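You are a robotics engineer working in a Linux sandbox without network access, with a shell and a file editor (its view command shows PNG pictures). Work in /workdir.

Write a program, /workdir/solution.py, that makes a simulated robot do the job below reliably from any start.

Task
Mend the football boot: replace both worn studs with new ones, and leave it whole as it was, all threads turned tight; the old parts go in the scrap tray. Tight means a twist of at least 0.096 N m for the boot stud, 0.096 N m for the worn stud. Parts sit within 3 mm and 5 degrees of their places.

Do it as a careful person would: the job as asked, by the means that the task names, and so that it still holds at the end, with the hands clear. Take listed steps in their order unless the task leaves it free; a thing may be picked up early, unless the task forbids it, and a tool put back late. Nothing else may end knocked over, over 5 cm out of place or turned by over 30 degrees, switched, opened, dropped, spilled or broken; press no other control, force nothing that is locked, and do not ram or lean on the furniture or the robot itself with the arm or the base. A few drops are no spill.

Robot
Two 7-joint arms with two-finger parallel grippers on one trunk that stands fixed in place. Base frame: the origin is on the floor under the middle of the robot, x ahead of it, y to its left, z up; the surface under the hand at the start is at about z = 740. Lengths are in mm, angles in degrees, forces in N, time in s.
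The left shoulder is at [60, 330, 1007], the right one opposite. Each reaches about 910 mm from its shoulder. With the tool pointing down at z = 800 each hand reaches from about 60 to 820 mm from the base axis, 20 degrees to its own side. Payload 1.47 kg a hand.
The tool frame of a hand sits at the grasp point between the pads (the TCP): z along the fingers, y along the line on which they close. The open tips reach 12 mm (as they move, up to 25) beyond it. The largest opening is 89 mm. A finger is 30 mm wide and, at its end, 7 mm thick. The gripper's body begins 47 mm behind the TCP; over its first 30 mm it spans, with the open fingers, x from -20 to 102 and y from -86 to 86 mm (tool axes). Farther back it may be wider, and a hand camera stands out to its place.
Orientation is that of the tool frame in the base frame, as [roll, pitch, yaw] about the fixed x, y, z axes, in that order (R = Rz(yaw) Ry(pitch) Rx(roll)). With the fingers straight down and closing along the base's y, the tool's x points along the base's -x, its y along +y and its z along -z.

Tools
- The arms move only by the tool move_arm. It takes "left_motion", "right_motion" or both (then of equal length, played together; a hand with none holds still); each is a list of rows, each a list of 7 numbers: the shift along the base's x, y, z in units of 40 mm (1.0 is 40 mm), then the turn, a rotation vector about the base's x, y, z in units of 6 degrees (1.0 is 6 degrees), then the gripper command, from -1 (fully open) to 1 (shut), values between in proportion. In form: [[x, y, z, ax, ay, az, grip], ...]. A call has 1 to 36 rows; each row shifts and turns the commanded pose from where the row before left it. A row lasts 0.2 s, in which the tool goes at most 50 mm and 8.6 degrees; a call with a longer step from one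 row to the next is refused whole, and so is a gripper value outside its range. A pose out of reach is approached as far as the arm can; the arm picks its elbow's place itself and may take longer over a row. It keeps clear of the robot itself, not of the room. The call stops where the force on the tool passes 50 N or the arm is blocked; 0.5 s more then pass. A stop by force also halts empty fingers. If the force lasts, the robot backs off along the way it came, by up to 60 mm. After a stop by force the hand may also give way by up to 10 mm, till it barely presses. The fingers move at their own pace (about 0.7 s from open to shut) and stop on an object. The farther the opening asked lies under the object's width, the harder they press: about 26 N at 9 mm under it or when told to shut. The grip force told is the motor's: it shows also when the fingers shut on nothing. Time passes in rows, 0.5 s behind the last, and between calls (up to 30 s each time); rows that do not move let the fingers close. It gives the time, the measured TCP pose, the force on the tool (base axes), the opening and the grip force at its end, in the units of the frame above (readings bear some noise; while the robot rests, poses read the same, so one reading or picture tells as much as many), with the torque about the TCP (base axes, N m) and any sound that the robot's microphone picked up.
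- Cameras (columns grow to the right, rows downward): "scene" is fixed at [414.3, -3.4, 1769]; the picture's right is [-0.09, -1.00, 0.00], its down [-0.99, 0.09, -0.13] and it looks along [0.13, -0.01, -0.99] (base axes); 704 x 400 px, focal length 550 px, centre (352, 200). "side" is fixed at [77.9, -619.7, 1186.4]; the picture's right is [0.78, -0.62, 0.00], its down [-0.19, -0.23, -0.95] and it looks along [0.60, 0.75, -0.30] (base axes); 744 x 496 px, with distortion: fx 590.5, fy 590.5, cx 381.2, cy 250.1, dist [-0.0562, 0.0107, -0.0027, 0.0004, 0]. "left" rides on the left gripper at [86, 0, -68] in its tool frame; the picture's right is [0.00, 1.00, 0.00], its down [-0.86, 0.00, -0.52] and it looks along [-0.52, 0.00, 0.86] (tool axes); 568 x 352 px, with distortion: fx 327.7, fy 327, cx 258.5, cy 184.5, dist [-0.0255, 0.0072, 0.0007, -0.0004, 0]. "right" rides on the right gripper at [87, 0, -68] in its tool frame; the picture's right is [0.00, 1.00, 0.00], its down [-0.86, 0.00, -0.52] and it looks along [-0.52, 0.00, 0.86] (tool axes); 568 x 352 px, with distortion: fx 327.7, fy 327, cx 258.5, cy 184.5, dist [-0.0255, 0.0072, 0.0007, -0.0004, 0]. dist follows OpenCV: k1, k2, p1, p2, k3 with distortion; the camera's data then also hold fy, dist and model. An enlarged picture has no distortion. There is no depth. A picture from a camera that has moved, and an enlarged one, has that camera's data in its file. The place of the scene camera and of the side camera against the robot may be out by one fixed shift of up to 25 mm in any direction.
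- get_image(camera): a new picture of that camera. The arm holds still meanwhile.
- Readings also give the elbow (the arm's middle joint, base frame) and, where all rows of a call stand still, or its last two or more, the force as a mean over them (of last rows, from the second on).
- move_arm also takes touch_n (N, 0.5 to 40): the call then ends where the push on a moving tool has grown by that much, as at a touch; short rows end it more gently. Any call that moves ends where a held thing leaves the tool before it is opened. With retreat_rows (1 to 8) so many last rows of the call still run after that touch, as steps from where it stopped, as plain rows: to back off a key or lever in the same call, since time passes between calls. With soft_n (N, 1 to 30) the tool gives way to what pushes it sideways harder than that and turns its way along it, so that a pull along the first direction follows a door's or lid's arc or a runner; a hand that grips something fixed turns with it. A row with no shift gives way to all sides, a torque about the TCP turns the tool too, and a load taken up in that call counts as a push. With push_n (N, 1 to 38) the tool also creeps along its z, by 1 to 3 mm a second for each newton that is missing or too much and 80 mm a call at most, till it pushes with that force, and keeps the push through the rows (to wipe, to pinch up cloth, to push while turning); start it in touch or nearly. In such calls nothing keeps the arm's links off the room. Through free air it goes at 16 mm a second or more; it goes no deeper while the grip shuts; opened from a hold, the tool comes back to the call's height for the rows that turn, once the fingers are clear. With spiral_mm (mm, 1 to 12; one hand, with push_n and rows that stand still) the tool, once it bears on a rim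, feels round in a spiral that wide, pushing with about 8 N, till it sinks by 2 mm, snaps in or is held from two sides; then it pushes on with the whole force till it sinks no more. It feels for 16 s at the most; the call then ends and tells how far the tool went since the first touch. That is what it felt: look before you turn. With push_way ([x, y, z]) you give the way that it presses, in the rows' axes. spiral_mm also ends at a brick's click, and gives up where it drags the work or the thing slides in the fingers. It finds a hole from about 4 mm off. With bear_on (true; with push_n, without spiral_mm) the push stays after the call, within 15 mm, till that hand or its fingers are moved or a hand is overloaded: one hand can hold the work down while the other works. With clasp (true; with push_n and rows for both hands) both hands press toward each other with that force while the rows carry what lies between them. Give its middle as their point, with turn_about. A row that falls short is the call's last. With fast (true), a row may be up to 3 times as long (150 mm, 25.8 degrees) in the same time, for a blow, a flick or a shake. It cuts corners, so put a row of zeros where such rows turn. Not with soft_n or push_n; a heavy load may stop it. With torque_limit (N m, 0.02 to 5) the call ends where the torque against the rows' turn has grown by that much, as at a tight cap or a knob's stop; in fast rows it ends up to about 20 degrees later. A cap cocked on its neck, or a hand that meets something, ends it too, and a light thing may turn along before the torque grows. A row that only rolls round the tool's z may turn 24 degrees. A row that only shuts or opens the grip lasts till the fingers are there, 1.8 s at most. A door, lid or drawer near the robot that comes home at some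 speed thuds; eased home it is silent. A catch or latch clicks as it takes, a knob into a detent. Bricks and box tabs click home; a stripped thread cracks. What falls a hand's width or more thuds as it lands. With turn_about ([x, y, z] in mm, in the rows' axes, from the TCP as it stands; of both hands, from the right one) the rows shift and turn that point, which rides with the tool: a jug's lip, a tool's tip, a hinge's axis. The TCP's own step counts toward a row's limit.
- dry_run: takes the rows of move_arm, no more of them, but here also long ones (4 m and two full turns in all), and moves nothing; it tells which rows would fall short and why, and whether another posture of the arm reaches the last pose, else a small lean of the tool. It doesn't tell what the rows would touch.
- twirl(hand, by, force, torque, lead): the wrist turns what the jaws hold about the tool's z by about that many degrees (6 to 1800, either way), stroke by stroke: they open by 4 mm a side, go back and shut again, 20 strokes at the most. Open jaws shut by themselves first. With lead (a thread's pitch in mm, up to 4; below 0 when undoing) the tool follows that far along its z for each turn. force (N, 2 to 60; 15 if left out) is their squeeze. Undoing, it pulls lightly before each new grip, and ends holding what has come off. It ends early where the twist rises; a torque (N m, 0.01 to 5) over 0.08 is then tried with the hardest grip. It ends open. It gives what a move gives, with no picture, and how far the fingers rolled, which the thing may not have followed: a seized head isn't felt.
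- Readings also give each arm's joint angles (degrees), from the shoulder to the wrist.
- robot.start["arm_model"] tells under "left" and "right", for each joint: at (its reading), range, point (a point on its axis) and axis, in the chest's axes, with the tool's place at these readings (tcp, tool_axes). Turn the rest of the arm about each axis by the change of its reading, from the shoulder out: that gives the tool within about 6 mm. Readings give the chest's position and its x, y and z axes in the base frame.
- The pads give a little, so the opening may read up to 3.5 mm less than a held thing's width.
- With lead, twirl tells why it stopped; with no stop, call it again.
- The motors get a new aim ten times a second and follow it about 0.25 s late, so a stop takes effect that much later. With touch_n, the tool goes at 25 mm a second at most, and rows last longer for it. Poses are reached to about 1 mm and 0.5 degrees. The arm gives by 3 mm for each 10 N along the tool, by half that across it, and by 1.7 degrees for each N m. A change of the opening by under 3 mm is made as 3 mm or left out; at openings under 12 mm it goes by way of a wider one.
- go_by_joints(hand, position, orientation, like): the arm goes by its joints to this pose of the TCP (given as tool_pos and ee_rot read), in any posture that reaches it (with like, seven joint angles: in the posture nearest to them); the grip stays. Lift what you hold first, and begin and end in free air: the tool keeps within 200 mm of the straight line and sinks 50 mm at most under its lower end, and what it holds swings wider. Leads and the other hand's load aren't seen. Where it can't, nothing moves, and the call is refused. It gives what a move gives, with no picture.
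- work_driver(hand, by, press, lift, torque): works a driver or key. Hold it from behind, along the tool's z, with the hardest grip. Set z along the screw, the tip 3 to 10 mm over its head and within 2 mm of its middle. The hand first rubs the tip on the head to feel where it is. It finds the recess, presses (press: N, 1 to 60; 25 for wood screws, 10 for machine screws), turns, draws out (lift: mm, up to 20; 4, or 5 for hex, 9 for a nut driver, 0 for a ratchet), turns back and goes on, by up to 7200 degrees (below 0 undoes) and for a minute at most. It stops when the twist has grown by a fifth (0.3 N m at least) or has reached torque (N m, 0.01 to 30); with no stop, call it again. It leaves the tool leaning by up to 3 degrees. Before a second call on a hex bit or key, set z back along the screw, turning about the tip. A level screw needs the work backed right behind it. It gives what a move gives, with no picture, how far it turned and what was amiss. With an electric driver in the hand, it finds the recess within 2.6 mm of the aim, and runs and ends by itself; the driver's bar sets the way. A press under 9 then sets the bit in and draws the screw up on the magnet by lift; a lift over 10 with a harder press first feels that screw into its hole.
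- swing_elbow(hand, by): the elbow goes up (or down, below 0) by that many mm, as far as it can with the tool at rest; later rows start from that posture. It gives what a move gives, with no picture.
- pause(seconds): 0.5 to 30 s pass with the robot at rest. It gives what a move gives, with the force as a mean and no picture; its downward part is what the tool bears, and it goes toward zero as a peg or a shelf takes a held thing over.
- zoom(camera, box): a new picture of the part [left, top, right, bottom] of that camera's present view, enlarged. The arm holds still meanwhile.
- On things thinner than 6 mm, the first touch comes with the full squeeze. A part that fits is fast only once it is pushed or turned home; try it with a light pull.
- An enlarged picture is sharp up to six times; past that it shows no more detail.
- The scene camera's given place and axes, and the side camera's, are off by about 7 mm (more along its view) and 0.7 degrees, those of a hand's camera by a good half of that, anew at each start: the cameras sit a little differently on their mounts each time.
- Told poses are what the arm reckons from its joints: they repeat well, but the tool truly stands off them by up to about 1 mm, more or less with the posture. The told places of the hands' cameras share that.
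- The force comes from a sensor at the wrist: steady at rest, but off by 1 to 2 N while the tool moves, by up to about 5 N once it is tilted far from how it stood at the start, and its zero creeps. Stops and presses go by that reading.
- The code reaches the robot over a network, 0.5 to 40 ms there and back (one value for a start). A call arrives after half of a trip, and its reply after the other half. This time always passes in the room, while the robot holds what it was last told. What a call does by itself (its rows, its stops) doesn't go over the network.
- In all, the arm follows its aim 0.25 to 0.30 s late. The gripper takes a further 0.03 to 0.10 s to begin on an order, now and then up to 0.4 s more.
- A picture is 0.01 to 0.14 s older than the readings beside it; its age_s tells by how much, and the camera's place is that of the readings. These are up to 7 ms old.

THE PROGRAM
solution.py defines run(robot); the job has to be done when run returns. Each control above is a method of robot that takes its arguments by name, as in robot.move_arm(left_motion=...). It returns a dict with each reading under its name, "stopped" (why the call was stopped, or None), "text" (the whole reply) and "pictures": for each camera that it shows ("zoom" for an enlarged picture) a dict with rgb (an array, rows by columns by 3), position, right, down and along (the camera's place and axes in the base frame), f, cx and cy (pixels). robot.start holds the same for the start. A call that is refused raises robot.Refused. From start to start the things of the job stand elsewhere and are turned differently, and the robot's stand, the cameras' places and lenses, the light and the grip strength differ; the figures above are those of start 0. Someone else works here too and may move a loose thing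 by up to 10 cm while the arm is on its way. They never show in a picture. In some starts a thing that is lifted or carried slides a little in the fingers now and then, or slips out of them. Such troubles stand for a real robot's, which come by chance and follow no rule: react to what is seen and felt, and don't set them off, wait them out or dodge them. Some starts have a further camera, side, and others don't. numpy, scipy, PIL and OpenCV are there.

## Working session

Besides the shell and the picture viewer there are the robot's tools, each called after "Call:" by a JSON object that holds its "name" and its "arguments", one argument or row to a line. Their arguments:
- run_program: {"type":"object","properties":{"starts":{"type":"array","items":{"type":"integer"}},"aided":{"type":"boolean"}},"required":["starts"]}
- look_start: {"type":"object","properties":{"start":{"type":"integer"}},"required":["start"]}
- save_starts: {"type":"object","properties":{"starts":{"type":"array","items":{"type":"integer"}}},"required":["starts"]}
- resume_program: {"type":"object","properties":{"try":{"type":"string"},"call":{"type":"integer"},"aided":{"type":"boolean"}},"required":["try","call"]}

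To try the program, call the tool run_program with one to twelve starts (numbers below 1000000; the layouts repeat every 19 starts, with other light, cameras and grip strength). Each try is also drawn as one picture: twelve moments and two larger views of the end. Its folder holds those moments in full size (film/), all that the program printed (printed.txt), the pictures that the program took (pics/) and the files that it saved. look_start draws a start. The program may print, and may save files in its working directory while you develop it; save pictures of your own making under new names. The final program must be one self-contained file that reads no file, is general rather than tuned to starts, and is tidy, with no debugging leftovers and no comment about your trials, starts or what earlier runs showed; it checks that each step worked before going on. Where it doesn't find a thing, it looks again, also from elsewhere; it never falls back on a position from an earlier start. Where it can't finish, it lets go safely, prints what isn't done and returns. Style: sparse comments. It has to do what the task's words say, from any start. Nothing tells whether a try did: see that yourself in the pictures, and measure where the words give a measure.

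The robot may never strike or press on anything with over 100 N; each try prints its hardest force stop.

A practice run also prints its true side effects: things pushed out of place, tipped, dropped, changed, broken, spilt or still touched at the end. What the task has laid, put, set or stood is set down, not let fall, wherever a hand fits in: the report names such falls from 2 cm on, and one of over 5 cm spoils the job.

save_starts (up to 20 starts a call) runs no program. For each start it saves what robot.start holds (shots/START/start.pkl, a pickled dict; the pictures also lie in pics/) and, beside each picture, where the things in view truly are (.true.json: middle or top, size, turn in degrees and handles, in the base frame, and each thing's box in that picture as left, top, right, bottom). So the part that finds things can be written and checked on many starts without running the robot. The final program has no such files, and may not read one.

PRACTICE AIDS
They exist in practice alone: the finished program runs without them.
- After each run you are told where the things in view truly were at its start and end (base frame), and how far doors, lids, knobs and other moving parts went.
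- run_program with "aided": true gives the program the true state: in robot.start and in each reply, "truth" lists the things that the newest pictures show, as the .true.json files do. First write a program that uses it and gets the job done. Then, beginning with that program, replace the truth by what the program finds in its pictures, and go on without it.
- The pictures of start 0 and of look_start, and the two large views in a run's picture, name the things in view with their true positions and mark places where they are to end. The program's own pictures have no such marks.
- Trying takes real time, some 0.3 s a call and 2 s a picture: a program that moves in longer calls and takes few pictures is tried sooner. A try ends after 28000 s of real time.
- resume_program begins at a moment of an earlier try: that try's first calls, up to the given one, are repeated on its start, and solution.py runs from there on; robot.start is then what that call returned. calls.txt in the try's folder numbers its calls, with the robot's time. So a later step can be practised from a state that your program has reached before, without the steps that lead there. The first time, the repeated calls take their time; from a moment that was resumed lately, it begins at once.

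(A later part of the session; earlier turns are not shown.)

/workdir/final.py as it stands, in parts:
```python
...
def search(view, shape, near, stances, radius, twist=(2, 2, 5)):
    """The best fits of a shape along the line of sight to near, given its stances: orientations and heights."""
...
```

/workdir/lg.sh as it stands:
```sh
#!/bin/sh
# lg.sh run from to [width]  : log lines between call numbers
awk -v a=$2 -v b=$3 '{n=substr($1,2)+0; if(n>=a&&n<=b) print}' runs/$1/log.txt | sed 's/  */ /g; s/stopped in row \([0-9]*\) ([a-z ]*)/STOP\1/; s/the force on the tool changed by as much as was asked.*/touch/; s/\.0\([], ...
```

View /workdir/runs/025_start76/film.png

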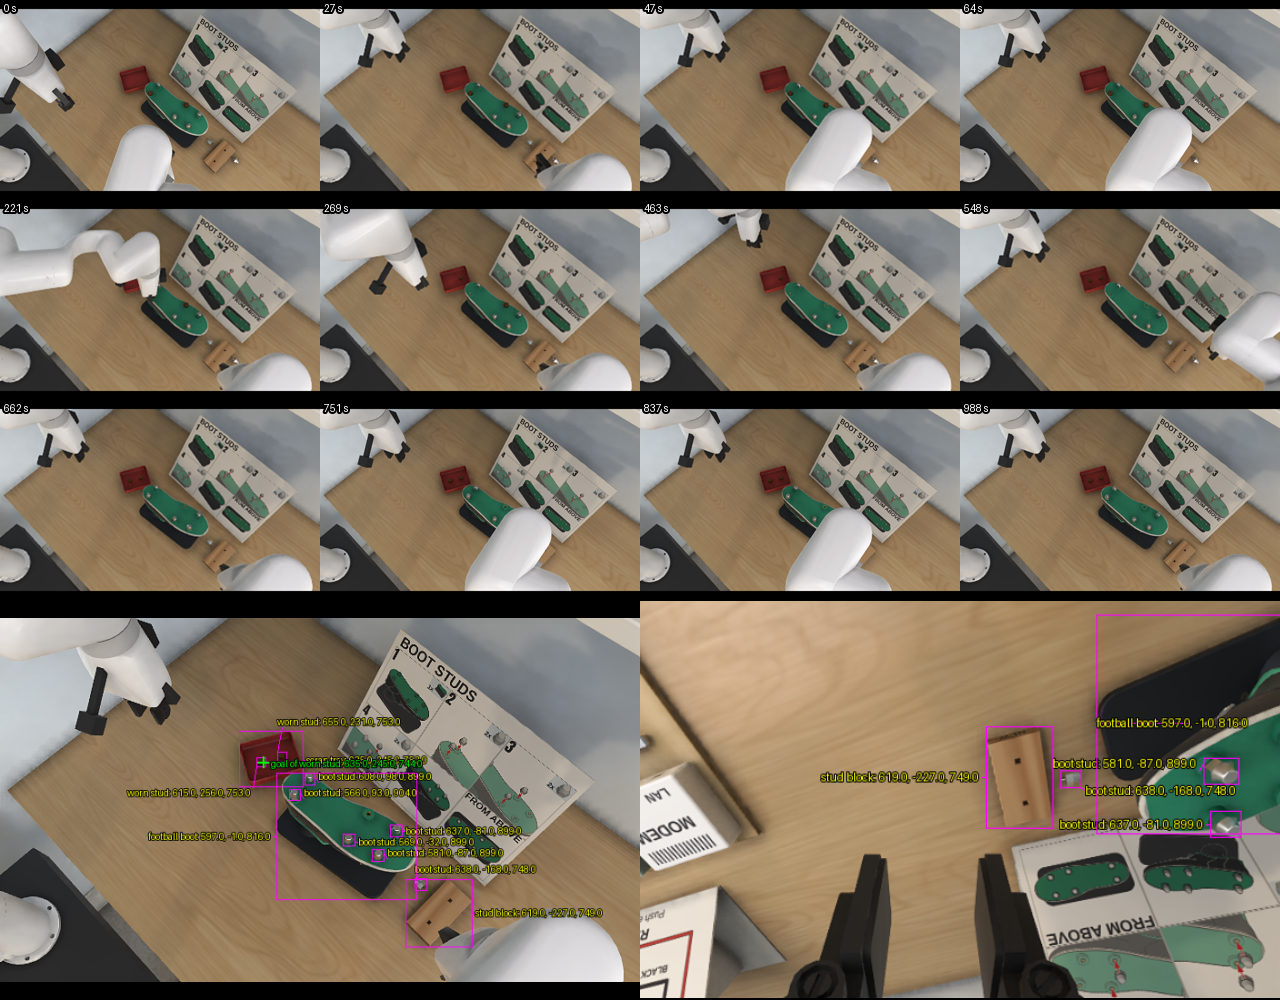

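```bash
cd /workdir; ./lg.sh 025_start76 166 272 230 | grep -v 'search o..._\(tray\|block\)' | cut -c1-215
```

```text
[166 t558] move_ r [647.9,-290.7,766.6] e [0,0.1,-0.3] g 19.6 F [-0.7,-0.3,-0.2] q [5,38,-2,99,1,44,85] 
[167 t559] move_ r [648.1,-290.6,776.1] e [0.2,0.1,-0.5] g 19.6 F [-1,-0.1,-0.6] q [5,37,-2,98,1,45,85] {'touch_n': 14} 
[168 t560] move_ r [648,-290.5,801.2] e [-0.1,0.1,0.1] g 19.6 F [-0.8,-0.6,-1.2] q [5,34,-2,98,1,48,85] 
[169 t560] grip o048_grip (-13.8 0.0 16.7|tilt 74.8 hd -0 x 179) -> (-13.8 -0.0 16.9|tilt 74.8 hd -0 x 177) m 0.78 
[169 t560] > insert right 0
[170 t563] move_ r [648.3,-290.5,829.6] e [0.3,-0,-0.4] g 19.6 F [-0.8,-0.5,-0.6] q [6,32,-2,97,1,52,85] 
[171 t565] go_by r [470.8,-148.9,917.9] e [0.5,-0.5,0.5] g 19.6 F [-0.8,-0.2,-0.4] q [20,-1,3,126,0,54,64] [-3,0,3,0,0,0,0] 
[172 t566] go_by r [430,26.5,996.5] e [0.2,0.3,0.5] g 19.6 F [-0.9,0,-0.3] q [42,7,2,103,0,69,44] [-2,0,2,0,0,0,0] 
[173 t570] move_ r [502.2,26.1,996.6] e [-0,-0.9,0.6] g 19.6 F [-0.5,-1.3,-0.9] q [53,19,8,134,-125,92,156] 
[174 t572] move_ r [502.5,25.4,934.1] e [0.3,-1.6,-0] g 19.6 F [-0.6,-1.2,-0.9] q [53,30,8,131,-125,98,161] 
[175 t574] move_ r [501.1,28,934] e [-1.1,1,-0.1] g 19.6 F [-0.3,-0.9,-0.9] q [53,30,8,131,-125,98,161] 
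[176 t574] search o049_socket (585.1 96.9 892.3|tilt 0.0 hd -1 x 0) m 0.69 near [586.5,98,892.4] 
[177 t577] move_ r [499.7,168.4,934] e [-0.9,1.4,-0.1] g 19.6 F [-0.4,-1.3,-1.1] q [58,45,11,104,-123,96,148] 
[178 t577] search o050_socket (585.3 99.1 892.6|tilt 0.0 hd 117 x 0) m 0.73 near [585.1,96.9,892.3] 
[178 t577] MOUTH [587.7 98. 890.8] near [586.5 98. 892.4]
[179 t579] move_ r [568.2,97.2,932.2] e [0.3,-0.6,-0.3] g 19.6 F [-0.3,-0.9,-1] q [51,41,7,110,-129,91,154] 
[180 t579] grip o051_grip (-13.8 -0.0 16.9|tilt 74.8 hd -0 x 177) -> (-14.1 0.1 17.1|tilt 74.8 hd -0 x 174) m 0.76 
[181 t581] move_ r [568,97.1,932] e [0.5,-0.4,-0.7] g 19.6 F [-0.4,-0.9,-1.1] q [51,40,6,111,-130,90,155] 
[182 t583] move_ r [567.4,97.6,909.7] e [-0.1,0.1,-0] g 19.6 F [-0.4,-1,-1.2] q [52,44,6,110,-130,92,157] {'touch_n': 5} 
[183 t584] move_ r [567.5,97.6,909.7] e [-0,0.1,-0] g 19.6 F [-0.4,-0.9,-1.1] q [52,44,6,110,-130,92,157] 
[184 t585] move_ r [567,97.4,905.6] e [-0.5,-0.1,4.9] g 19.6 F [-0.2,-0.6,-4.2] q [52,44,6,109,-130,92,157] {'touch_n': 2.5} STOP4: touch
[185 t586] move_ r [567.7,98,908.2] e [0.7,0.6,1.8] g 19.6 F [-0.4,-1,-1] q [52,44,6,109,-130,92,157] 
[186 t587] move_ r [567.7,98.1,913] e [0,0.1,-0.2] g 19.6 F [-0.4,-0.9,-1] q [52,43,6,110,-130,92,156] 
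[186 t587] PECK False tip-mouth [0.1 0.8 8.3]
[187 t588] move_ r [570,96.9,909.7] e [0.1,-0.6,-0] g 19.6 F [-0.2,-0.7,-0.7] q [51,44,6,109,-130,92,156] {'touch_n': 5} 
[188 t589] move_ r [570.1,96.9,909.9] e [0.2,-0.6,0.2] g 19.6 F [-0.4,-0.9,-0.9] q [51,44,6,109,-130,92,156] 
[189 t591] move_ r [570.2,97,905.6] e [0.3,-0.5,4.9] g 19.6 F [-0.1,-0.7,-0.3] q [51,45,6,109,-130,92,156] {'touch_n': 2.5} STOP7: touch
[190 t591] move_ r [570.3,96.8,906.5] e [0.1,-0.2,0.1] g 19.6 F [-0.5,-0.9,-1] q [51,44,6,109,-130,92,156] 
[191 t592] move_ r [570.3,96.9,906.7] e [0.1,-0.1,-0.5] g 19.6 F [-0.5,-0.8,-1.1] q [51,44,6,109,-130,92,156] 
[192 t593] move_ r [570.4,96.9,907.9] e [0.2,-0.1,-0.1] g 19.6 F [-0.5,-0.8,-1.1] q [51,44,6,109,-130,92,156] 
[193 t594] move_ r [570.2,96.7,912.3] e [-0.2,-0.2,-0.6] g 19.6 F [-0.3,-1,-1.2] q [51,44,6,109,-130,92,156] 
[193 t594] PECK False tip-mouth [ 2.6 -0.8 7.5]
[194 t594] move_ r [569,100.2,909.5] e [0.3,0.6,-0.2] g 19.6 F [-0.4,-0.8,-1.1] q [52,44,6,109,-130,92,156] {'touch_n': 5} 
[195 t596] move_ r [569.1,99.9,909.4] e [0.4,0.3,-0.3] g 19.6 F [-0.4,-0.7,-1.1] q [52,44,6,109,-130,92,156] 
[196 t598] move_ r [569.1,99.7,905.7] e [0.4,0.1,5] g 19.6 F [-0.3,-0.7,-0.4] q [52,45,6,108,-130,92,156] {'touch_n': 2.5} STOP7: touch
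[197 t598] move_ r [569,99.5,906.7] e [-0.1,-0.2,0.2] g 19.6 F [-0.5,-0.8,-1.1] q [52,45,6,109,-130,92,156] 
[198 t599] move_ r [569.1,99.6,907] e [0,-0.1,-0.3] g 19.6 F [-0.5,-0.9,-1] q [52,45,6,109,-130,92,156] 
[199 t600] move_ r [569.2,99.5,908] e [0.1,-0.2,-0.1] g 19.6 F [-0.6,-0.8,-1.2] q [52,44,6,109,-130,92,156] 
[200 t601] move_ r [569,99.5,912.9] e [-0.2,0,-0.1] g 19.6 F [-0.7,-0.8,-1.1] q [52,44,6,109,-130,92,156] 
[200 t601] PECK False tip-mouth [1.4 2. 8.1]
[201 t602] move_ r [566,99.6,909.9] e [-0.3,0,0.2] g 19.6 F [-0.5,-0.9,-0.9] q [52,44,7,109,-130,92,156] {'touch_n': 5} 
[202 t603] move_ r [566.3,99.5,910] e [-0,-0.1,0.3] g 19.6 F [-0.6,-0.9,-0.8] q [52,44,7,109,-130,92,156] 
[203 t604] move_ r [566.9,97.8,905.6] e [0.6,-1.8,4.9] g 19.6 F [0.8,-2.3,-0.9] q [52,45,6,109,-130,92,156] {'touch_n': 2.5} STOP5: touch
[204 t605] move_ r [566.9,97.8,905.6] e [0,0,-0.8] g 19.6 F [2.2,-2.8,-2.4] q [52,45,6,109,-130,92,156] 
[205 t606] move_ r [566.9,97.8,905.6] e [0,0,0] g 19.6 F [1.5,-3.4,-1.1] q [52,45,6,109,-130,92,156] 
[205 t606] PECK True tip-mouth [-0.6 0.2 0.9]
[206 t607] move_ r [565.6,99.2,905.8] e [-1.3,1.4,0.2] g 32.8 F [-0.5,-0.7,-0.9] q [52,44,6,109,-130,92,156] 
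[207 t608] move_ r [565.4,99.1,935] e [-0.2,-0.1,-0.8] g 32.8 F [-0.6,-0.9,-1] q [51,40,7,111,-130,90,154] 
[208 t609] move_ r [565.7,98.9,996] e [0.3,-0.2,0] g 32.8 F [-0.8,-1.3,-1] q [50,32,7,113,-129,86,150] 
[209 t614] move_ r [493.1,97.8,995.5] e [0.1,0.9,-0.5] g 32.8 F [-0.1,-0.1,-0.3] q [26,30,27,75,-13,78,51] 
[210 t618] go_by r [470.4,-290.7,1090.3] e [0.4,-0.7,0.3] g 32.8 F [-0.9,0,-0.4] q [3,-12,2,110,1,83,-155] [-3,0,2,-1,1,0,-1] 
[211 t620] go_by l [450.3,170.8,1099.7] e [0.3,0.8,-0.3] g 29.6 F [0,0.5,-0.6] q [21,-11,1,107,0,84,-158] [-1,0,1,0,0,0,0] 
[213 t622] move_ l [450.2,170.7,1099.6] e [-0.1,-0.1,-0.1] g 29.6 F [-0.2,0.3,-0.6] q [21,-11,1,107,0,84,-158] 
[214 t623] go_by l [469.8,290.9,1090] e [-0.2,0.9,0] g 29.6 F [-0.1,0.2,-0.6] q [6,-13,0,110,0,83,-155] [0,0,0,0,0,0,0] 
[215 t624] move_ r [470.6,-290.5,1090.5] e [0.2,0.2,0.2] g 32.8 F [-0.7,-0.1,-0.6] q [3,-12,2,110,0,83,-155] 
[216 t625] go_by r [449.7,-169.6,1099.9] e [-0.3,0.4,-0.1] g 32.8 F [-0.6,-0.3,-0.4] q [22,-11,0,106,0,84,-158] [-1,0,0,0,0,0,0] 
[220 t625] = survey boot 607 2 0 tray 636 249 150 block 616 -228 176 card 739 -55 -5
[221 t630] go_by r [469.8,-288.8,1090.2] e [-0.2,1.2,0.2] g 32.8 F [-0.9,0.3,-0.5] q [6,-13,0,110,0,82,-154] [0,0,0,0,0,0,0] 
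[222 t631] move_ l [469.9,291.4,1090.1] e [0.1,0.5,0.1] g 29.6 F [-0.2,0.4,0] q [6,-13,0,110,0,83,-155] 
[223 t634] go_by l [572.5,72.6,1056] e [0.5,0.6,0] g 29.6 F [-0.3,0,-0.5] q [26,20,1,77,0,83,-153] [-1,0,1,0,0,0,0] 
[224 t634] search o054_new (632.7 -22.8 892.3|tilt 1.6 hd 87 x -1) m 0.35 near [638,-26,900.4] 
[224 t634] search o055_socket (639.3 -26.8 893.0|tilt 0.0 hd 115 x -0) m 0.86 near [638,-26,892.4] 
[225 t634] search o056_new (587.0 97.6 897.7|tilt 0.6 hd -109 x -0) m 0.85 near [585.5,99,900.4] 
[225 t634] search o057_socket (587.1 98.8 892.6|tilt 0.0 hd 26 x 0) m 0.36 near [585.5,99,892.4] 
[225 t634] > next_step
[225 t634] > move_over 0 3
[225 t634] plan left (586.9 97.5 922.2|tilt 180.0 hd 0 x -150) gap 29 cost 0.8 fits True grip (-0.0 0.0 24.5|tilt 179.4 hd -41 x -150) 4.7s
[225 t634] plan right (586.9 97.5 922.2|tilt 180.0 hd 0 x 150) gap 29 cost 0.6 fits True grip (0.0 0.0 24.5|tilt 179.4 hd -101 x 150) 3.7s
[225 t634] plan right (586.9 97.5 922.2|tilt 180.0 hd 0 x 150) gap 29 cost 0.6 fits True grip (0.0 0.0 24.5|tilt 179.4 hd -101 x 150) 4.2s
[226 t641] move_ r [469.6,-289.9,1090.1] e [-0.4,0.1,0.1] g 28.9 F [-0.7,0.2,-0.3] q [6,-13,0,110,0,82,-154] 
[227 t643] go_by l [470.8,288.5,1089.9] e [0.8,-1.5,-0.1] g 29.6 F [-0.1,0.4,-0.4] q [7,-13,-1,110,0,82,-154] [1,0,-1,0,0,0,1] 
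[228 t644] move_ l [469,290.9,1089.9] e [-1,0.9,-0.1] g 29.6 F [-0.5,0.6,-0.5] q [7,-13,-1,110,0,83,-154] 
[229 t647] go_by r [586.5,98.4,956.2] e [-0.4,0.9,-1] g 28.9 F [-0.6,0.1,0.2] q [39,49,1,47,-1,84,-110] [0,0,1,0,-1,0,0] 
[230 t647] search o058_new (586.6 98.0 897.3|tilt 1.3 hd 147 x -0) m 0.87 near [585.5,99,900.4] 
[230 t647] search o059_socket (599.9 91.9 891.5|tilt 0.0 hd -27 x -0) m 0.35 near [585.5,99,892.4] 
[230 t647] plan right (586.6 98.1 921.8|tilt 180.0 hd 0 x 150) gap 29 cost 0.5 fits True grip (-0.1 -0.0 24.5|tilt 178.7 hd 3 x 150) 1.4s
[231 t649] move_ r [587.1,97.7,957.1] e [0.2,0.2,-0.1] g 28.9 F [-0.9,0.2,-0.4] q [38,48,1,47,-1,84,-110] 
[232 t650] move_ r [586.1,98.4,944.5] e [-0.5,0.3,0.7] g 28.9 F [-0.6,0.2,-0.2] q [38,48,1,50,-1,82,-110] 
[233 t652] move_ r [586.6,98,921.1] e [0,-0.1,-0.7] g 28.9 F [-0.6,0.2,-0.2] q [38,48,2,55,-1,78,-110] {'touch_n': 6} 
[234 t653] move_ r [586.6,98.2,921.3] e [0,0.1,-0.5] g 16.8 F [0,0.9,-0.2] q [38,48,2,55,-1,78,-110] 
[235 t654] move_ r [586.4,98.3,921.4] e [-0.2,0.1,-9.9] g 16.8 F [-1.4,0,-0.3] q [38,48,2,54,-1,78,-110] {'touch_n': 14} STOP4: touch
[235 t654] ! SETBACK in move_over the stud does not come up
[235 t654] ! SETBACK in next_step the stud does not come up
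[236 t656] move_ r [585.7,98.1,921.6] e [-0.7,-0.2,-11.8] g 16.8 F [-2.4,-0.5,-0.3] q [38,47,2,55,-1,77,-110] {'touch_n': 10} STOP4: touch
[237 t657] move_ r [587.4,98,921.3] e [1.7,-0.1,-0.3] g 28.9 F [-0.8,0.1,-0.4] q [38,48,2,55,-1,78,-110] 
[238 t659] go_by r [480.6,-157.8,1041.8] e [0.1,-0.4,0.2] g 28.9 F [-0.6,0.3,-0.2] q [23,-5,0,110,0,75,-132] [0,0,0,0,0,0,0] 
[239 t660] go_by r [469.6,-290.2,1090] e [-0.4,-0.2,0] g 28.9 F [-1.1,0,-0.8] q [6,-13,-1,110,0,83,-154] [1,0,-1,0,0,0,0] 
[240 t661] move_ l [468.5,292.7,1089.7] e [-0.5,1.8,-0.2] g 29.6 F [-0.4,0.3,-0.6] q [7,-13,-1,110,0,83,-155] 
[241 t662] move_ l [468.7,291,1090.1] e [-0.3,0.1,0.2] g 29.6 F [-0.3,0.2,0] q [7,-13,-1,110,0,83,-154] 
[242 t663] go_by l [449.5,168.8,1099.7] e [-0.5,-1.2,-0.3] g 29.6 F [0.1,0.4,-0.3] q [22,-11,1,106,0,84,-158] [-1,0,1,0,0,0,0] 
[244 t664] move_ l [449.2,168.6,1099.7] e [-0.3,-0.2,0] g 29.6 F [-0.3,0.9,-0.3] q [22,-11,1,106,0,84,-158] 
[245 t665] go_by l [469.7,290.3,1090] e [-0.3,0.3,0] g 29.6 F [-0.3,0.6,-0.8] q [6,-13,0,110,0,83,-154] [0,0,0,0,0,0,0] 
[246 t667] go_by r [449.7,-170.7,1099.3] e [-0.3,-0.7,-0.7] g 28.9 F [-0.8,0.1,-0.4] q [22,-11,1,107,0,84,-158] [-1,0,1,0,0,0,0] 
[250 t667] = survey boot 600 -1 4 tray 636 247 150 block 620 -227 176 card 740 -55 -5
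[251 t671] move_ r [449.6,-170.5,1099.3] e [-0.1,0.2,0] g 28.9 F [-0.8,0.1,-0.4] q [22,-11,1,107,0,84,-158] 
[252 t672] go_by r [470.1,-289.8,1090.5] e [0.1,0.2,0.5] g 28.9 F [-1,0.5,-0.7] q [5,-13,0,110,0,83,-154] [0,0,0,0,0,0,0] 
[253 t675] go_by l [565.1,71.1,1056.4] e [0.1,2.1,0.4] g 29.6 F [-0.6,0.5,-0.5] q [26,18,2,79,-1,83,-152] [-2,0,2,0,-1,0,0] 
[254 t676] move_ l [564.4,66.7,1055.4] e [-0.6,-2.3,-0.6] g 29.6 F [-0.4,0.4,-0.2] q [26,19,2,78,-1,83,-152] 
[255 t677] move_ l [565.4,68.8,1055.6] e [0.4,-0.2,-0.4] g 29.6 F [-0.1,-0.1,0] q [26,19,2,78,-1,83,-152] 
[256 t677] search o062_new (627.2 -23.0 892.4|tilt 2.2 hd -173 x 48) m 0.37 near [632.9,-26.8,900.4] 
[256 t677] search o063_socket (633.4 -27.5 893.0|tilt 0.0 hd 126 x 0) m 0.87 near [632.9,-26.8,892.4] 
[257 t677] search o064_new (573.3 93.1 897.7|tilt 1.3 hd -176 x 30) m 0.85 near [571.8,94.3,900.4] 
[257 t677] search o065_socket (573.3 93.2 893.0|tilt 0.0 hd -27 x -0) m 0.43 near [571.8,94.3,892.4] 
[257 t677] > next_step
[257 t677] > move_over 0 3
[257 t677] plan left (573.2 93.1 922.2|tilt 180.0 hd 0 x 180) gap 29 cost 0.5 fits True grip (-0.1 0.0 24.5|tilt 178.7 hd -5 x 150) 1.5s
[257 t677] plan right (573.2 93.1 922.2|tilt 180.0 hd 0 x 180) gap 29 cost 0.7 fits True grip (-0.1 0.0 24.5|tilt 178.7 hd -5 x 150) 1.4s
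[257 t677] plan left (573.2 93.1 922.2|tilt 180.0 hd 0 x 180) gap 29 cost 0.5 fits True grip (-0.1 0.0 24.5|tilt 178.7 hd -5 x 150) 1.5s
[258 t683] move_ l [565.3,68.7,1055.7] e [0.3,-0.3,-0.3] g 29.6 F [0,0.1,0.2] q [26,19,2,78,-1,83,-152] 
[259 t684] go_by l [573.3,93.7,956.6] e [0.1,0.6,-0.6] g 29.6 F [-0.3,0.4,-0.5] q [23,19,2,95,-1,67,-155] [-2,0,2,0,-1,0,1] 
[260 t684] search o066_new (572.5 92.9 897.6|tilt 1.1 hd -171 x 30) m 0.87 near [571.8,94.3,900.4] 
[260 t684] search o067_socket (577.2 96.1 892.0|tilt 0.0 hd -149 x 0) m 0.35 near [571.8,94.3,892.4] 
[260 t684] plan left (572.4 92.9 922.1|tilt 180.0 hd 0 x 180) gap 29 cost 0.5 fits True grip (-0.1 0.0 24.5|tilt 178.9 hd -9 x 150) 1.5s
[261 t686] move_ l [573.2,93.4,957] e [0,0.3,-0.2] g 29.6 F [0,0.3,-0.2] q [23,19,2,95,-1,67,-155] 
[262 t687] move_ l [572.2,92.9,944.2] e [-0.2,-0,0.1] g 29.6 F [-0.7,0.2,-0.4] q [23,19,2,96,-1,65,-155] 
[263 t689] move_ l [572.4,93,921.7] e [-0,0.1,-0.4] g 29.6 F [-0.2,0,0] q [23,20,2,98,-1,61,-155] {'touch_n': 6} 
[264 t690] move_ l [572.2,92.7,921.5] e [-0.2,-0.2,-0.6] g 17.2 F [0,-0.9,0.1] q [23,20,2,98,-1,61,-154] 
[265 t692] move_ l [571.7,92.9,921.8] e [-0.5,0.2,-9.7] g 16.8 F [-0.7,-0.8,-0.4] q [23,20,2,98,-1,61,-154] {'touch_n': 14} STOP4: touch
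[265 t692] ! SETBACK in move_over the stud does not come up
[265 t692] ! SETBACK in next_step the stud does not come up
[266 t693] move_ l [571.7,92.9,921.9] e [0,0,-11.9] g 16.8 F [-0.9,-1.1,-0.3] q [23,20,2,98,-1,61,-154] {'touch_n': 10} STOP4: touch
[267 t694] move_ l [572.3,92.9,921.8] e [0.6,0,-0.1] g 28.9 F [-0.4,0.3,-0.4] q [23,20,2,98,-1,61,-154] 
[268 t695] go_by l [449.8,170.1,1099.6] e [-0.2,0.1,-0.4] g 28.9 F [0.1,0.4,-0.9] q [20,-11,2,107,0,84,-158] [-2,0,2,0,0,0,0] 
[270 t697] go_by l [469.7,288.8,1089.2] e [-0.3,-1.2,-0.8] g 28.9 F [0,0.3,-0.1] q [6,-13,0,110,0,82,-154] [0,0,0,0,0,0,0] 
[271 t699] go_by r [450.4,-170.7,1100.3] e [0.4,-0.7,0.3] g 28.9 F [-0.7,0,-0.7] q [21,-11,1,106,0,84,-158] [-1,0,1,0,0,0,0] 
```

```bash
cd /workdir; grep -c 'next_step the stud does not come up' runs/0[12][0-9]_start*/log.txt | grep -v ':0'; grep -h -c '> move_over' runs/02[0235]_start*/log.txt | paste -sd+ | bc; grep -E '\] (>|! SETBACK in next|  PECK)' runs/025_start66/log.txt | cut -c1-150 | sed 's/  */ /g' | tail -n +12 | grep -v 'next_step$\|find_loose\|confirm'
```

```text
runs/025_start66/log.txt:2
runs/025_start76/log.txt:8
[142 t496] > fetch_new
[154 t516] > pick_loose right (614.0 -278.7 750.8|tilt 105.0 hd -114 x 64)
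[165 t553] > insert right 0
[171 t567] ! SETBACK in next_step a stud slipped from the right hand
[191 t596] > fetch_new
[203 t623] > pick_loose right (500.0 17.9 750.7|tilt 105.1 hd -131 x 49)
[215 t659] > insert right 0
[232 t684] PECK False tip-mouth [-0.2 -0. 8.9]
[239 t691] PECK False tip-mouth [1.7 0. 7.4]
[246 t698] PECK False tip-mouth [0.8 2.4 7.5]
[253 t704] PECK True tip-mouth [-1.3 0.2 0.8]
[271 t730] > move_over 0 3
[280 t746] ! SETBACK in next_step the stud does not come up
[294 t761] > move_over 0 3
[306 t786] ! SETBACK in next_step a stud slipped from the right hand
[324 t805] > move_over 0 3
[333 t822] ! SETBACK in next_step the stud does not come up
[348 t836] > move_over 0 3
[360 t858] ! SETBACK in next_step a stud slipped from the right hand
[374 t874] > move_over 0 3
[384 t894] > insert left 3
[388 t900] ! SETBACK in next_step a stud slipped from the left hand
[404 t918] > fetch_new
[415 t935] > pick_loose right (608.0 -54.5 890.6|tilt 2.2 hd -58 x 45)
[425 t983] > insert right 3
[436 t995] PECK True tip-mouth [ 0.3 -0.5 1.2]
[456 t1021] > tighten 3
[484 t1190] > fetch_new
[492 t1205] > pick_loose right (486.0 -193.8 748.6|tilt 89.3 hd 35 x 81)
[503 t1224] > insert right 0
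[518 t1247] PECK True tip-mouth [-0.7 0. 0.2]
[537 t1272] > tighten 0bash: bc: command not found
```

```bash
cd /workdir; cat runs/02[0235]_start*/log.txt | grep -c '> move_over'; ./lg.sh 025_start66 222 256 200 | grep -v 'search o..._\(tray\|block\)' | sed 's/ q \[[^]]*\]//'; ./lg.sh 025_start66 276 283 200 | sed 's/ q \[[^]]*\]//';  ./lg.sh 025_start66 301 308 200 | sed 's/ q \[[^]]*\]//'; cat runs/02[0235]_start*/log.txt | grep -c 'PECK True'; grep -c 'PECK False' runs/02[0235]_start*/log.txt | grep -v ':0'
```

```text
26
[222 t674] move_ r [499,167.2,933.8] e [-0.4,-0.1,-0.1] g 19.6 F [-1.9,3.2,-2.4] 
[223 t674] search o062_socket (584.9 99.0 892.5|tilt 0.0 hd 98 x 0) m 0.73 near [586.1,96.9,892.4] 
[223 t674] MOUTH [587.8 97.8 890.9] near [585.5 98. 892.4]
[224 t676] move_ r [567.4,97.9,931.9] e [0,0.3,-0.6] g 19.6 F [-2.3,3.6,-2.1] 
[225 t676] grip o063_grip (-14.1 -0.2 17.2|tilt 73.9 hd 1 x 179) -> (-13.9 -0.0 17.3|tilt 75.3 hd -0 x 176) m 0.74 
[226 t678] move_ r [567.2,97.8,932.2] e [-0.3,0.4,-0.6] g 19.6 F [-2.3,3.6,-1.8] 
[227 t679] move_ r [567.4,97.7,909.1] e [-0.1,0.3,-0.7] g 19.6 F [-2.1,3.2,-2] {'touch_n': 5} 
[228 t681] move_ r [567.4,97.6,909.1] e [-0.1,0.2,-0.7] g 19.6 F [-2.1,3.3,-2] 
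[229 t682] move_ r [567.5,97.6,906.7] e [0,0.2,5.9] g 19.6 F [-2.3,3.3,-1.9] {'touch_n': 2.5} STOP4: touch
[230 t683] move_ r [567.4,97.6,907.9] e [-0.1,0,0.4] g 19.6 F [-2,3.3,-2.1] 
[231 t683] move_ r [567.5,97.5,908.8] e [0,-0.1,0.5] g 19.6 F [-2.1,3.1,-2.1] 
[232 t684] move_ r [567.3,97.5,913.7] e [-0.2,0,-0.1] g 19.6 F [-1.8,3.2,-2.1] 
[232 t684] PECK False tip-mouth [-0.2 -0. 8.9]
[233 t685] move_ r [569.8,97.4,910.8] e [-0.1,-0,1] g 19.6 F [-1.9,3.5,-1.8] {'touch_n': 5} 
[234 t686] move_ r [569.6,97.4,910.7] e [-0.3,-0,0.9] g 19.6 F [-1.9,3.5,-1.9] 
[235 t688] move_ r [570.8,97.3,905.8] e [0.9,-0.1,5] g 19.6 F [-1.8,3.5,-1] {'touch_n': 2.5} STOP7: touch
[236 t689] move_ r [569.4,97.5,906.4] e [-1.4,0.2,-0.2] g 19.6 F [-2.2,3.3,-1.9] 
[237 t689] move_ r [570.3,97.3,906.6] e [-0.5,0,-0.8] g 19.6 F [-2.1,3.4,-2] 
[238 t690] move_ r [570.1,97.2,907.7] e [-0.7,-0.1,-0.5] g 19.6 F [-1.9,3,-1.9] 
[239 t691] move_ r [569.2,97.4,912.1] e [-0.9,0.2,-0.6] g 19.6 F [-2,3.3,-2.1] 
[239 t691] PECK False tip-mouth [1.7 0. 7.4]
[240 t692] move_ r [567.7,100.3,910] e [-1,0.8,0.2] g 19.6 F [-2,3,-2] {'touch_n': 5} 
[241 t693] move_ r [568.1,100,909.5] e [-0.6,0.5,-0.3] g 19.6 F [-1.9,3.1,-1.8] 
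[242 t695] move_ r [568.3,99.9,905.8] e [-0.4,0.4,5] g 19.6 F [-1.9,3.4,-1.2] {'touch_n': 2.5} STOP7: touch
[243 t695] move_ r [568.2,100,906.5] e [-0.1,0.1,-0.1] g 19.6 F [-1.9,3.2,-2] 
[244 t696] move_ r [568.3,100,906.7] e [0,0.1,-0.7] g 19.6 F [-1.9,3.2,-2] 
[245 t697] move_ r [568.2,100.2,907.8] e [-0.1,0.3,-0.4] g 19.6 F [-2,3.3,-2.1] 
[246 t698] move_ r [568.3,99.9,912.3] e [0.1,-0.3,-0.5] g 19.6 F [-1.9,3.3,-2.2] 
[246 t698] PECK False tip-mouth [0.8 2.4 7.5]
[247 t698] move_ r [565.8,99.1,909.5] e [-0.5,-0.4,-0.3] g 19.6 F [-2.2,3.2,-1.8] {'touch_n': 5} 
[248 t700] move_ r [566,99.1,909.5] e [-0.3,-0.4,-0.3] g 19.6 F [-2.3,3.2,-1.9] 
[249 t701] move_ r [566.2,97.7,905.5] e [-0.1,-1.8,4.7] g 18.7 F [-3.2,0.1,-1.4] {'touch_n': 2.5} STOP6: touch
[250 t702] move_ r [566.2,97.7,905.5] e [0,0,-0.8] g 18.7 F [-3.7,-1,-2.2] 
[251 t703] move_ r [566.2,97.7,905.5] e [0,0,-1.6] g 18.7 F [-4,-1.2,-2.1] 
[252 t704] move_ r [566.2,97.7,905.6] e [0,0,-0.7] g 18.7 F [0.1,1.6,-4.9] 
[253 t704] move_ r [566.2,97.7,905.6] e [0,0,0.1] g 18.7 F [0.1,1.8,-4.9] 
[253 t704] PECK True tip-mouth [-1.3 0.2 0.8]
[254 t705] move_ r [565.9,99.7,907.2] e [-0.3,2,1.7] g 31.7 F [-2.1,3.4,-2] 
[255 t706] move_ r [565.6,98.8,937] e [-0.3,-0.9,-0.2] g 31.7 F [-2.2,3.4,-1.6] 
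[256 t708] move_ r [565.9,98.1,996.1] e [0.3,-0.7,0.1] g 31.7 F [-1.9,3.1,-2.1] 
[276 t741] move_ l [586.5,98.5,957.6] e [0.2,0.2,0.4] g 29.9 F [-0.5,0.4,0.2] 
[277 t742] move_ l [586.6,99.2,943.8] e [-0.2,0.2,-0.3] g 29.9 F [-0.6,0.4,0.2] 
[278 t744] move_ l [587.1,99,921.9] e [0.3,0,-0.2] g 29.9 F [-0.4,0.4,0.4] {'touch_n': 6} 
[279 t745] move_ l [586.9,98.9,921.5] e [0.1,-0.1,-0.6] g 16.7 F [-0.3,-0.1,0.2] 
[280 t746] move_ l [586.5,98.9,921.5] e [-0.4,0,-10] g 16.7 F [-1.4,0.3,0.1] {'touch_n': 14} STOP4: touch
[280 t746] ! SETBACK in move_over the stud does not come up
[280 t746] ! SETBACK in next_step the stud does not come up
[281 t747] move_ l [586.5,98.9,921.5] e [0,0,-12] g 16.7 F [-0.6,0.3,0.2] {'touch_n': 10} STOP4: touch
[282 t748] move_ l [586.6,98.9,921.6] e [0.1,0,0.1] g 29.3 F [-0.5,0.4,0.4] 
[283 t750] go_by l [449.9,170.3,1100.2] e [-0.1,0.3,0.2] g 29.3 F [-0.1,0.2,0.3] [-1,0,1,0,0,0,0] 
[301 t779] move_ r [586,98.6,944.2] e [0.1,-0,0.3] g 28.8 F [-0.1,0.1,-0.2] 
[302 t781] move_ r [586.2,98.6,921.4] e [0.3,-0,-0.5] g 28.8 F [0.3,-0.2,-0.1] {'touch_n': 6} 
[303 t782] move_ r [586.2,98.6,921.1] e [0.3,-0,-0.8] g 16.7 F [0.5,0.4,-0.3] 
[304 t784] move_ r [586.1,98.6,921.2] e [-0.1,0,-9.9] g 16.7 F [3.9,3.3,-12.1] {'touch_n': 14} 
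[305 t785] move_ r [586.7,98.5,956.8] e [0.4,-0.1,10.6] g 0.0 F [0.1,-0.1,-0.2] STOP3: the held thing left the tool; the commanded pose is now the measured one 
[306 t786] move_ r [586.7,98.5,956.7] e [0,0,-0.1] g 29.9 F [0.2,0,-0.4] 
[306 t786] ! SETBACK in move_over a stud slipped from the right hand
[306 t786] ! SETBACK in next_step a stud slipped from the right hand
[307 t788] go_by r [469.9,-290.1,1090.6] e [-0.1,-0.1,0.6] g 29.9 F [0.3,-0.5,-0.1] [1,0,0,0,0,0,0] 
[308 t789] move_ l [470,288.9,1090.4] e [-0.4,0.1,0.3] g 29.3 F [-0.3,0.1,0] 
85
runs/020_start22/log.txt:2
runs/020_start36/log.txt:6
runs/020_start39/log.txt:3
runs/023_start52/log.txt:1
runs/023_start55/log.txt:2
runs/023_start59/log.txt:2
runs/025_start66/log.txt:3
runs/025_start67/log.txt:1
runs/025_start70/log.txt:1
runs/025_start72/log.txt:1
runs/025_start76/log.txt:3
```

```bash
cd /workdir; for s in 020_start22 020_start36 020_start39 023_start52 023_start55 023_start59 025_start67 025_start70 025_start72; do echo == $s; grep -B7 'PECK False' runs/$s/log.txt | grep -A9 "touch_n': 2.5" | sed 's/  */ /g; s/ q \[[^]]*\]//; s/stopped in row.*/STOP/; s/ e \[[^]]*\]//; s/move_ //; s/ t[0-9]*\]/]/' | grep -v "touch_n': 5\|^--" | head -6 | cut -c1-100;  grep 'PECK' runs/$s/log.txt | sed 's/.*PECK//; s/tip-mouth//; s/  */ /g' | paste -sd';'; done
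```

```text
== 020_start22
[266] r [688.5, -26.5, 924.8] g 16.8 F [1.5, -0.1, -2.5] {'touch_n': 2.5} STOP
[267] r [687.3, -25.5, 927.2] g 16.8 F [0.1, -0.6, -0.3] 
[268] r [687.4, -25.9, 931.8] g 16.8 F [-0.3, -0.2, -0.4] 
[268] PECK False tip-mouth [-0.8 -0.3 9. ]
[270] r [691.2, -25.5, 927.8] g 16.8 F [-0.1, 0.3, -0.6] 
[271] r [690.9, -25.4, 925.3] g 16.8 F [0.1, -0.2, 0.4] {'touch_n': 2.5} STOP
 False [-0.8 -0.3 9. ]; False [ 3.3 -1. 9. ]; True [ 0.7 -0.7 2. ]; True [-0.1 -0.1 0.6]
== 020_start36
[284] r [570.4, 93.8, 909.9] g 19.2 F [0.2, -0.6, -2.5] {'touch_n': 2.5} STOP
[285] r [569.7, 95.3, 912.8] g 19.2 F [-1.0, 0.3, -0.2] 
[286] r [570.1, 95.1, 916.7] g 19.2 F [-0.7, 0.0, 0.2] 
[286] PECK False tip-mouth [0.1 0.1 7.4]
[288] r [572.2, 94.6, 914.0] g 19.2 F [-0.7, -0.5, 0.1] 
[289] r [572.5, 94.3, 910.9] g 17.3 F [-0.8, -0.4, -0.4] {'touch_n': 2.5} STOP
 True [-0.5 -0. 0.5]; False [0.1 0.1 7.4]; False [ 2.4 -0.2 8.7]; False [1.2 2.9 6.8]; False [-1.6 2.4 7.1]; False [-2.8 -0.4 7.7]; False [-1.6 -2.9 7.2]; True [ 0.9 -0.8 0.5]
== 020_start39
[361] r [618.1, 45.9, 904.4] g 19.1 F [1.1, -2.6, 0.5] {'touch_n': 2.5} STOP
[362] r [618.1, 46.8, 907.1] g 19.1 F [0.2, -2.2, 3.1] 
[363] r [617.9, 46.6, 911.1] g 19.1 F [0.3, -1.9, 3.1] 
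[363] PECK False tip-mouth [-0.3 0.7 7.6]
[365] r [620.4, 45.3, 908.1] g 19.1 F [0.3, -1.8, 3.2] 
[366] r [620.7, 45.6, 904.6] g 19.1 F [0.7, -1.9, 3.9] {'touch_n': 2.5} STOP
 True [-0.1 0. 1.2]; True [-0.1 0.4 0.5]; False [-0.3 0.7 7.6]; False [ 2.3 -0.5 8.3]; False [0.9 2.5 8.8]; True [-1. 0.6 1.6]
== 023_start52
[255] l [569.3, 143.3, 909.7] g 19.5 F [-2.1, 4.9, -0.3] {'touch_n': 2.5} STOP
[256] l [569.3, 143.5, 909.5] g 19.5 F [-2.0, 5.0, -0.4] 
[257] l [569.0, 143.4, 911.0] g 19.5 F [-2.0, 4.8, -0.7] 
[258] l [569.2, 143.1, 911.6] g 19.5 F [-2.0, 4.9, -0.7] 
[259] l [568.7, 142.3, 915.7] g 19.5 F [-1.9, 5.3, -0.5] 
[259] PECK False tip-mouth [ 0.1 -0.9 9. ]
 True [ 0.4 -0.6 0.9]; False [ 0.1 -0.9 9. ]; True [ 1.2 -0.1 0.7]
== 023_start55
[311] r [570.0, 94.1, 911.9] g 19.6 F [-1.1, -0.6, 0.1] {'touch_n': 2.5} STOP
[312] r [570.0, 94.1, 913.1] g 19.6 F [-0.6, -0.4, 0.1] 
[313] r [569.9, 93.9, 913.9] g 19.6 F [-0.7, -0.6, 0.1] 
[314] r [570.0, 93.9, 919.5] g 19.6 F [-0.6, -0.3, 0.0] 
[314] PECK False tip-mouth [-0.1 -0.1 8.3]
[316] r [572.1, 94.8, 916.6] g 19.6 F [-0.5, -0.5, 0.4] 
 True [-0.2 -0. 0.6]; False [-0.1 -0.1 8.3]; False [2.5 0.5 7.5]; True [ 0.3 0.4 -0.6]
== 023_start59
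[261] r [564.4, 98.8, 905.0] g 19.5 F [-0.1, -0.9, 0.2] {'touch_n': 2.5} STOP
[262] r [564.4, 98.9, 905.2] g 19.5 F [-1.3, -3.0, -0.8] 
[263] r [564.4, 98.9, 905.2] g 19.5 F [-1.4, -3.3, -0.6] 
[264] r [564.4, 99.5, 907.2] g 19.5 F [0.2, -1.0, 0.0] 
[265] r [565.0, 100.4, 911.7] g 19.5 F [-0.4, -0.5, -0.5] 
[265] PECK False tip-mouth [-0.1 0.9 7.4]
 True [ 0. -0.8 1.1]; False [-0.1 0.9 7.4]; False [2.2 0.6 7.9]; True [ 0.1 -0.4 1.1]
== 025_start67
[263] r [567.5, 97.8, 905.2] g 19.1 F [0.5, -1.6, -1.9] {'touch_n': 2.5} STOP
[264] r [567.6, 98.2, 906.1] g 19.1 F [0.8, -0.9, 0.1] 
[265] r [567.6, 98.2, 908.0] g 19.1 F [0.5, -0.6, -0.2] 
[266] r [567.8, 99.2, 913.8] g 19.1 F [0.4, -0.5, 0.1] 
[266] PECK False tip-mouth [0.2 1. 9.2]
 True [-0.2 0. -0. ]; False [0.2 1. 9.2]; True [2.1 0.7 2.8]
== 025_start70
[362] r [567.0, 49.0, 905.9] g 19.5 F [8.3, -2.5, -2.5] {'touch_n': 2.5} STOP
[363] r [567.1, 50.1, 908.0] g 19.5 F [7.7, -2.1, 0.8] 
[364] r [566.8, 50.4, 913.3] g 19.5 F [7.9, -1.8, 0.8] 
[364] PECK False tip-mouth [-0.4 0.7 7.9]
 True [ 0.2 -0.7 0.7]; True [ 0.3 -0.1 0.5]; False [-0.4 0.7 7.9]; True [ 1.1 -0.6 0.5]
== 025_start72
[181] r [569.5, 144.2, 909.4] g 19.6 F [0.8, 2.4, -0.5] {'touch_n': 2.5} STOP
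[182] r [569.7, 144.7, 911.4] g 19.6 F [1.1, 2.8, 1.5] 
[183] r [570.3, 144.8, 917.9] g 19.6 F [0.9, 2.8, 1.5] 
[183] PECK False tip-mouth [ 0.6 -0.2 9.2]
 False [ 0.6 -0.2 9.2]; True [ 0.7 -0.4 0.5]; True [-0.1 -0.4 0.6]; True [ 0.5 -0.4 0.3]
```

```bash
cd /workdir; cat > t23.py <<'E'
import glob,re,numpy as np
rows=[]
for lg in sorted(glob.glob('runs/0[12][0-9]_start*/log.txt')):
    if lg[5:8]<'018': continue
    L=open(lg).read().split('\n'); pend=[]
    def P(l):
        m=re.search(r'\[([^\]]*)\] e \[.*F \[([^\]]*)\]',l.split(']',1)[1]); return np.array(eval(m[1])),np.array(eval(m[2]))
    for i,l in enumerate(L):
        if "'touch_n': 2.5" in l:
            p,F=P(l); F0=P(L[i-1])[1]; j=next((j for j in range(i,i+12) if 'PECK' in L[j]),None)
            if j is None: continue
            ok='True' in L[j]; pend.append((lg[5:16],p,F-F0,ok))
            if ok:
                rows+=[(n,np.linalg.norm((q-p)[:2]),(q-p)[2],d[2],np.hypot(*d[:2]),o) for n,q,d,o in pend]; pend=[]
for r in sorted((r for r in rows if not r[5]),key=lambda r:r[1]): print(r[0],'off %.1f dz %.1f dFz %.1f dFxy %.1f'%r[1:5])
print(np.sort([r[3] for r in rows if r[5]]).round(1))
E
python t23.py
```

```text
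025_start76 off 0.4 dz 0.0 dFz -3.1 dFxy 0.4
023_start52 off 0.5 dz 2.4 dFz -0.2 dFxy 0.1
020_start36 off 0.6 dz 0.0 dFz -2.7 dFxy 1.1
023_start59 off 0.7 dz -0.2 dFz 0.7 dFxy 0.4
020_start22 off 0.8 dz 0.0 dFz -2.4 dFxy 1.8
018_start21 off 0.8 dz -0.2 dFz -3.4 dFxy 0.8
018_start28 off 0.8 dz -0.1 dFz -2.9 dFxy 2.6
018_start32 off 1.0 dz 1.1 dFz 0.0 dFxy 0.4
020_start39 off 1.0 dz -0.7 dFz -2.6 dFxy 0.8
025_start72 off 1.0 dz 0.2 dFz -2.4 dFxy 0.4
025_start70 off 1.3 dz -0.1 dFz -3.5 dFxy 0.7
025_start66 off 1.3 dz 1.2 dFz 0.1 dFxy 0.2
023_start55 off 1.4 dz -0.4 dFz 0.5 dFxy 0.4
020_start36 off 1.6 dz 1.0 dFz -0.5 dFxy 0.1
025_start67 off 1.7 dz 0.2 dFz -1.9 dFxy 1.0
020_start22 off 1.9 dz 0.5 dFz 1.0 dFxy 0.5
018_start21 off 2.6 dz 0.3 dFz 0.6 dFxy 0.0
018_start21 off 2.6 dz 0.1 dFz 0.7 dFxy 0.4
023_start55 off 2.7 dz 0.9 dFz -0.1 dFxy 0.6
025_start76 off 2.9 dz 0.1 dFz 0.7 dFxy 0.1
020_start39 off 3.0 dz 0.4 dFz 0.6 dFxy 0.1
020_start36 off 3.0 dz 0.2 dFz 0.5 dFxy 0.1
025_start66 off 3.0 dz 0.3 dFz 0.6 dFxy 0.3
023_start59 off 3.2 dz 0.0 dFz 0.6 dFxy 0.4
020_start36 off 3.3 dz 0.4 dFz 1.2 dFxy 0.4
025_start76 off 3.4 dz 0.0 dFz 0.6 dFxy 0.4
020_start39 off 3.6 dz -0.5 dFz 0.7 dFxy 0.4
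020_start36 off 3.6 dz 0.3 dFz 0.7 dFxy 0.4
018_start21 off 3.7 dz 0.2 dFz 0.6 dFxy 0.4
020_start36 off 4.0 dz 0.2 dFz 0.4 dFxy 0.3
025_start66 off 4.6 dz 0.3 dFz 0.9 dFxy 0.1
[-1.5 -1.4 -1.2 -0.7 -0.7 -0.6 -0.5 -0.4 -0.3 -0.2 -0.2 -0.2 -0.2 -0.2
 -0.2 -0.2 -0.1 -0.1 -0.1 -0.1 -0.1  0.   0.   0.   0.   0.   0.   0.1
  0.1  0.1  0.1  0.1  0.1  0.1  0.1  0.2  0.2  0.2  0.2  0.2  0.2  0.2
  0.2  0.3  0.3  0.3  0.3  0.3  0.3  0.3  0.3  0.3  0.4  0.4  0.4  0.4
  0.4  0.4  0.4  0.4  0.4  0.4  0.4  0.4  0.4  0.5  0.5  0.5  0.5  0.5
  0.5  0.5  0.5  0.5  0.5  0.5  0.6  0.6  0.6  0.6  0.6  0.6  0.6  0.6
  0.6  0.6  0.6  0.7  0.7  0.7  0.7  0.7  0.8  0.8  0.8  0.8  0.8  0.9
  0.9  0.9  0.9  1.   1.   1.2  1.3  1.5  1.8]
```

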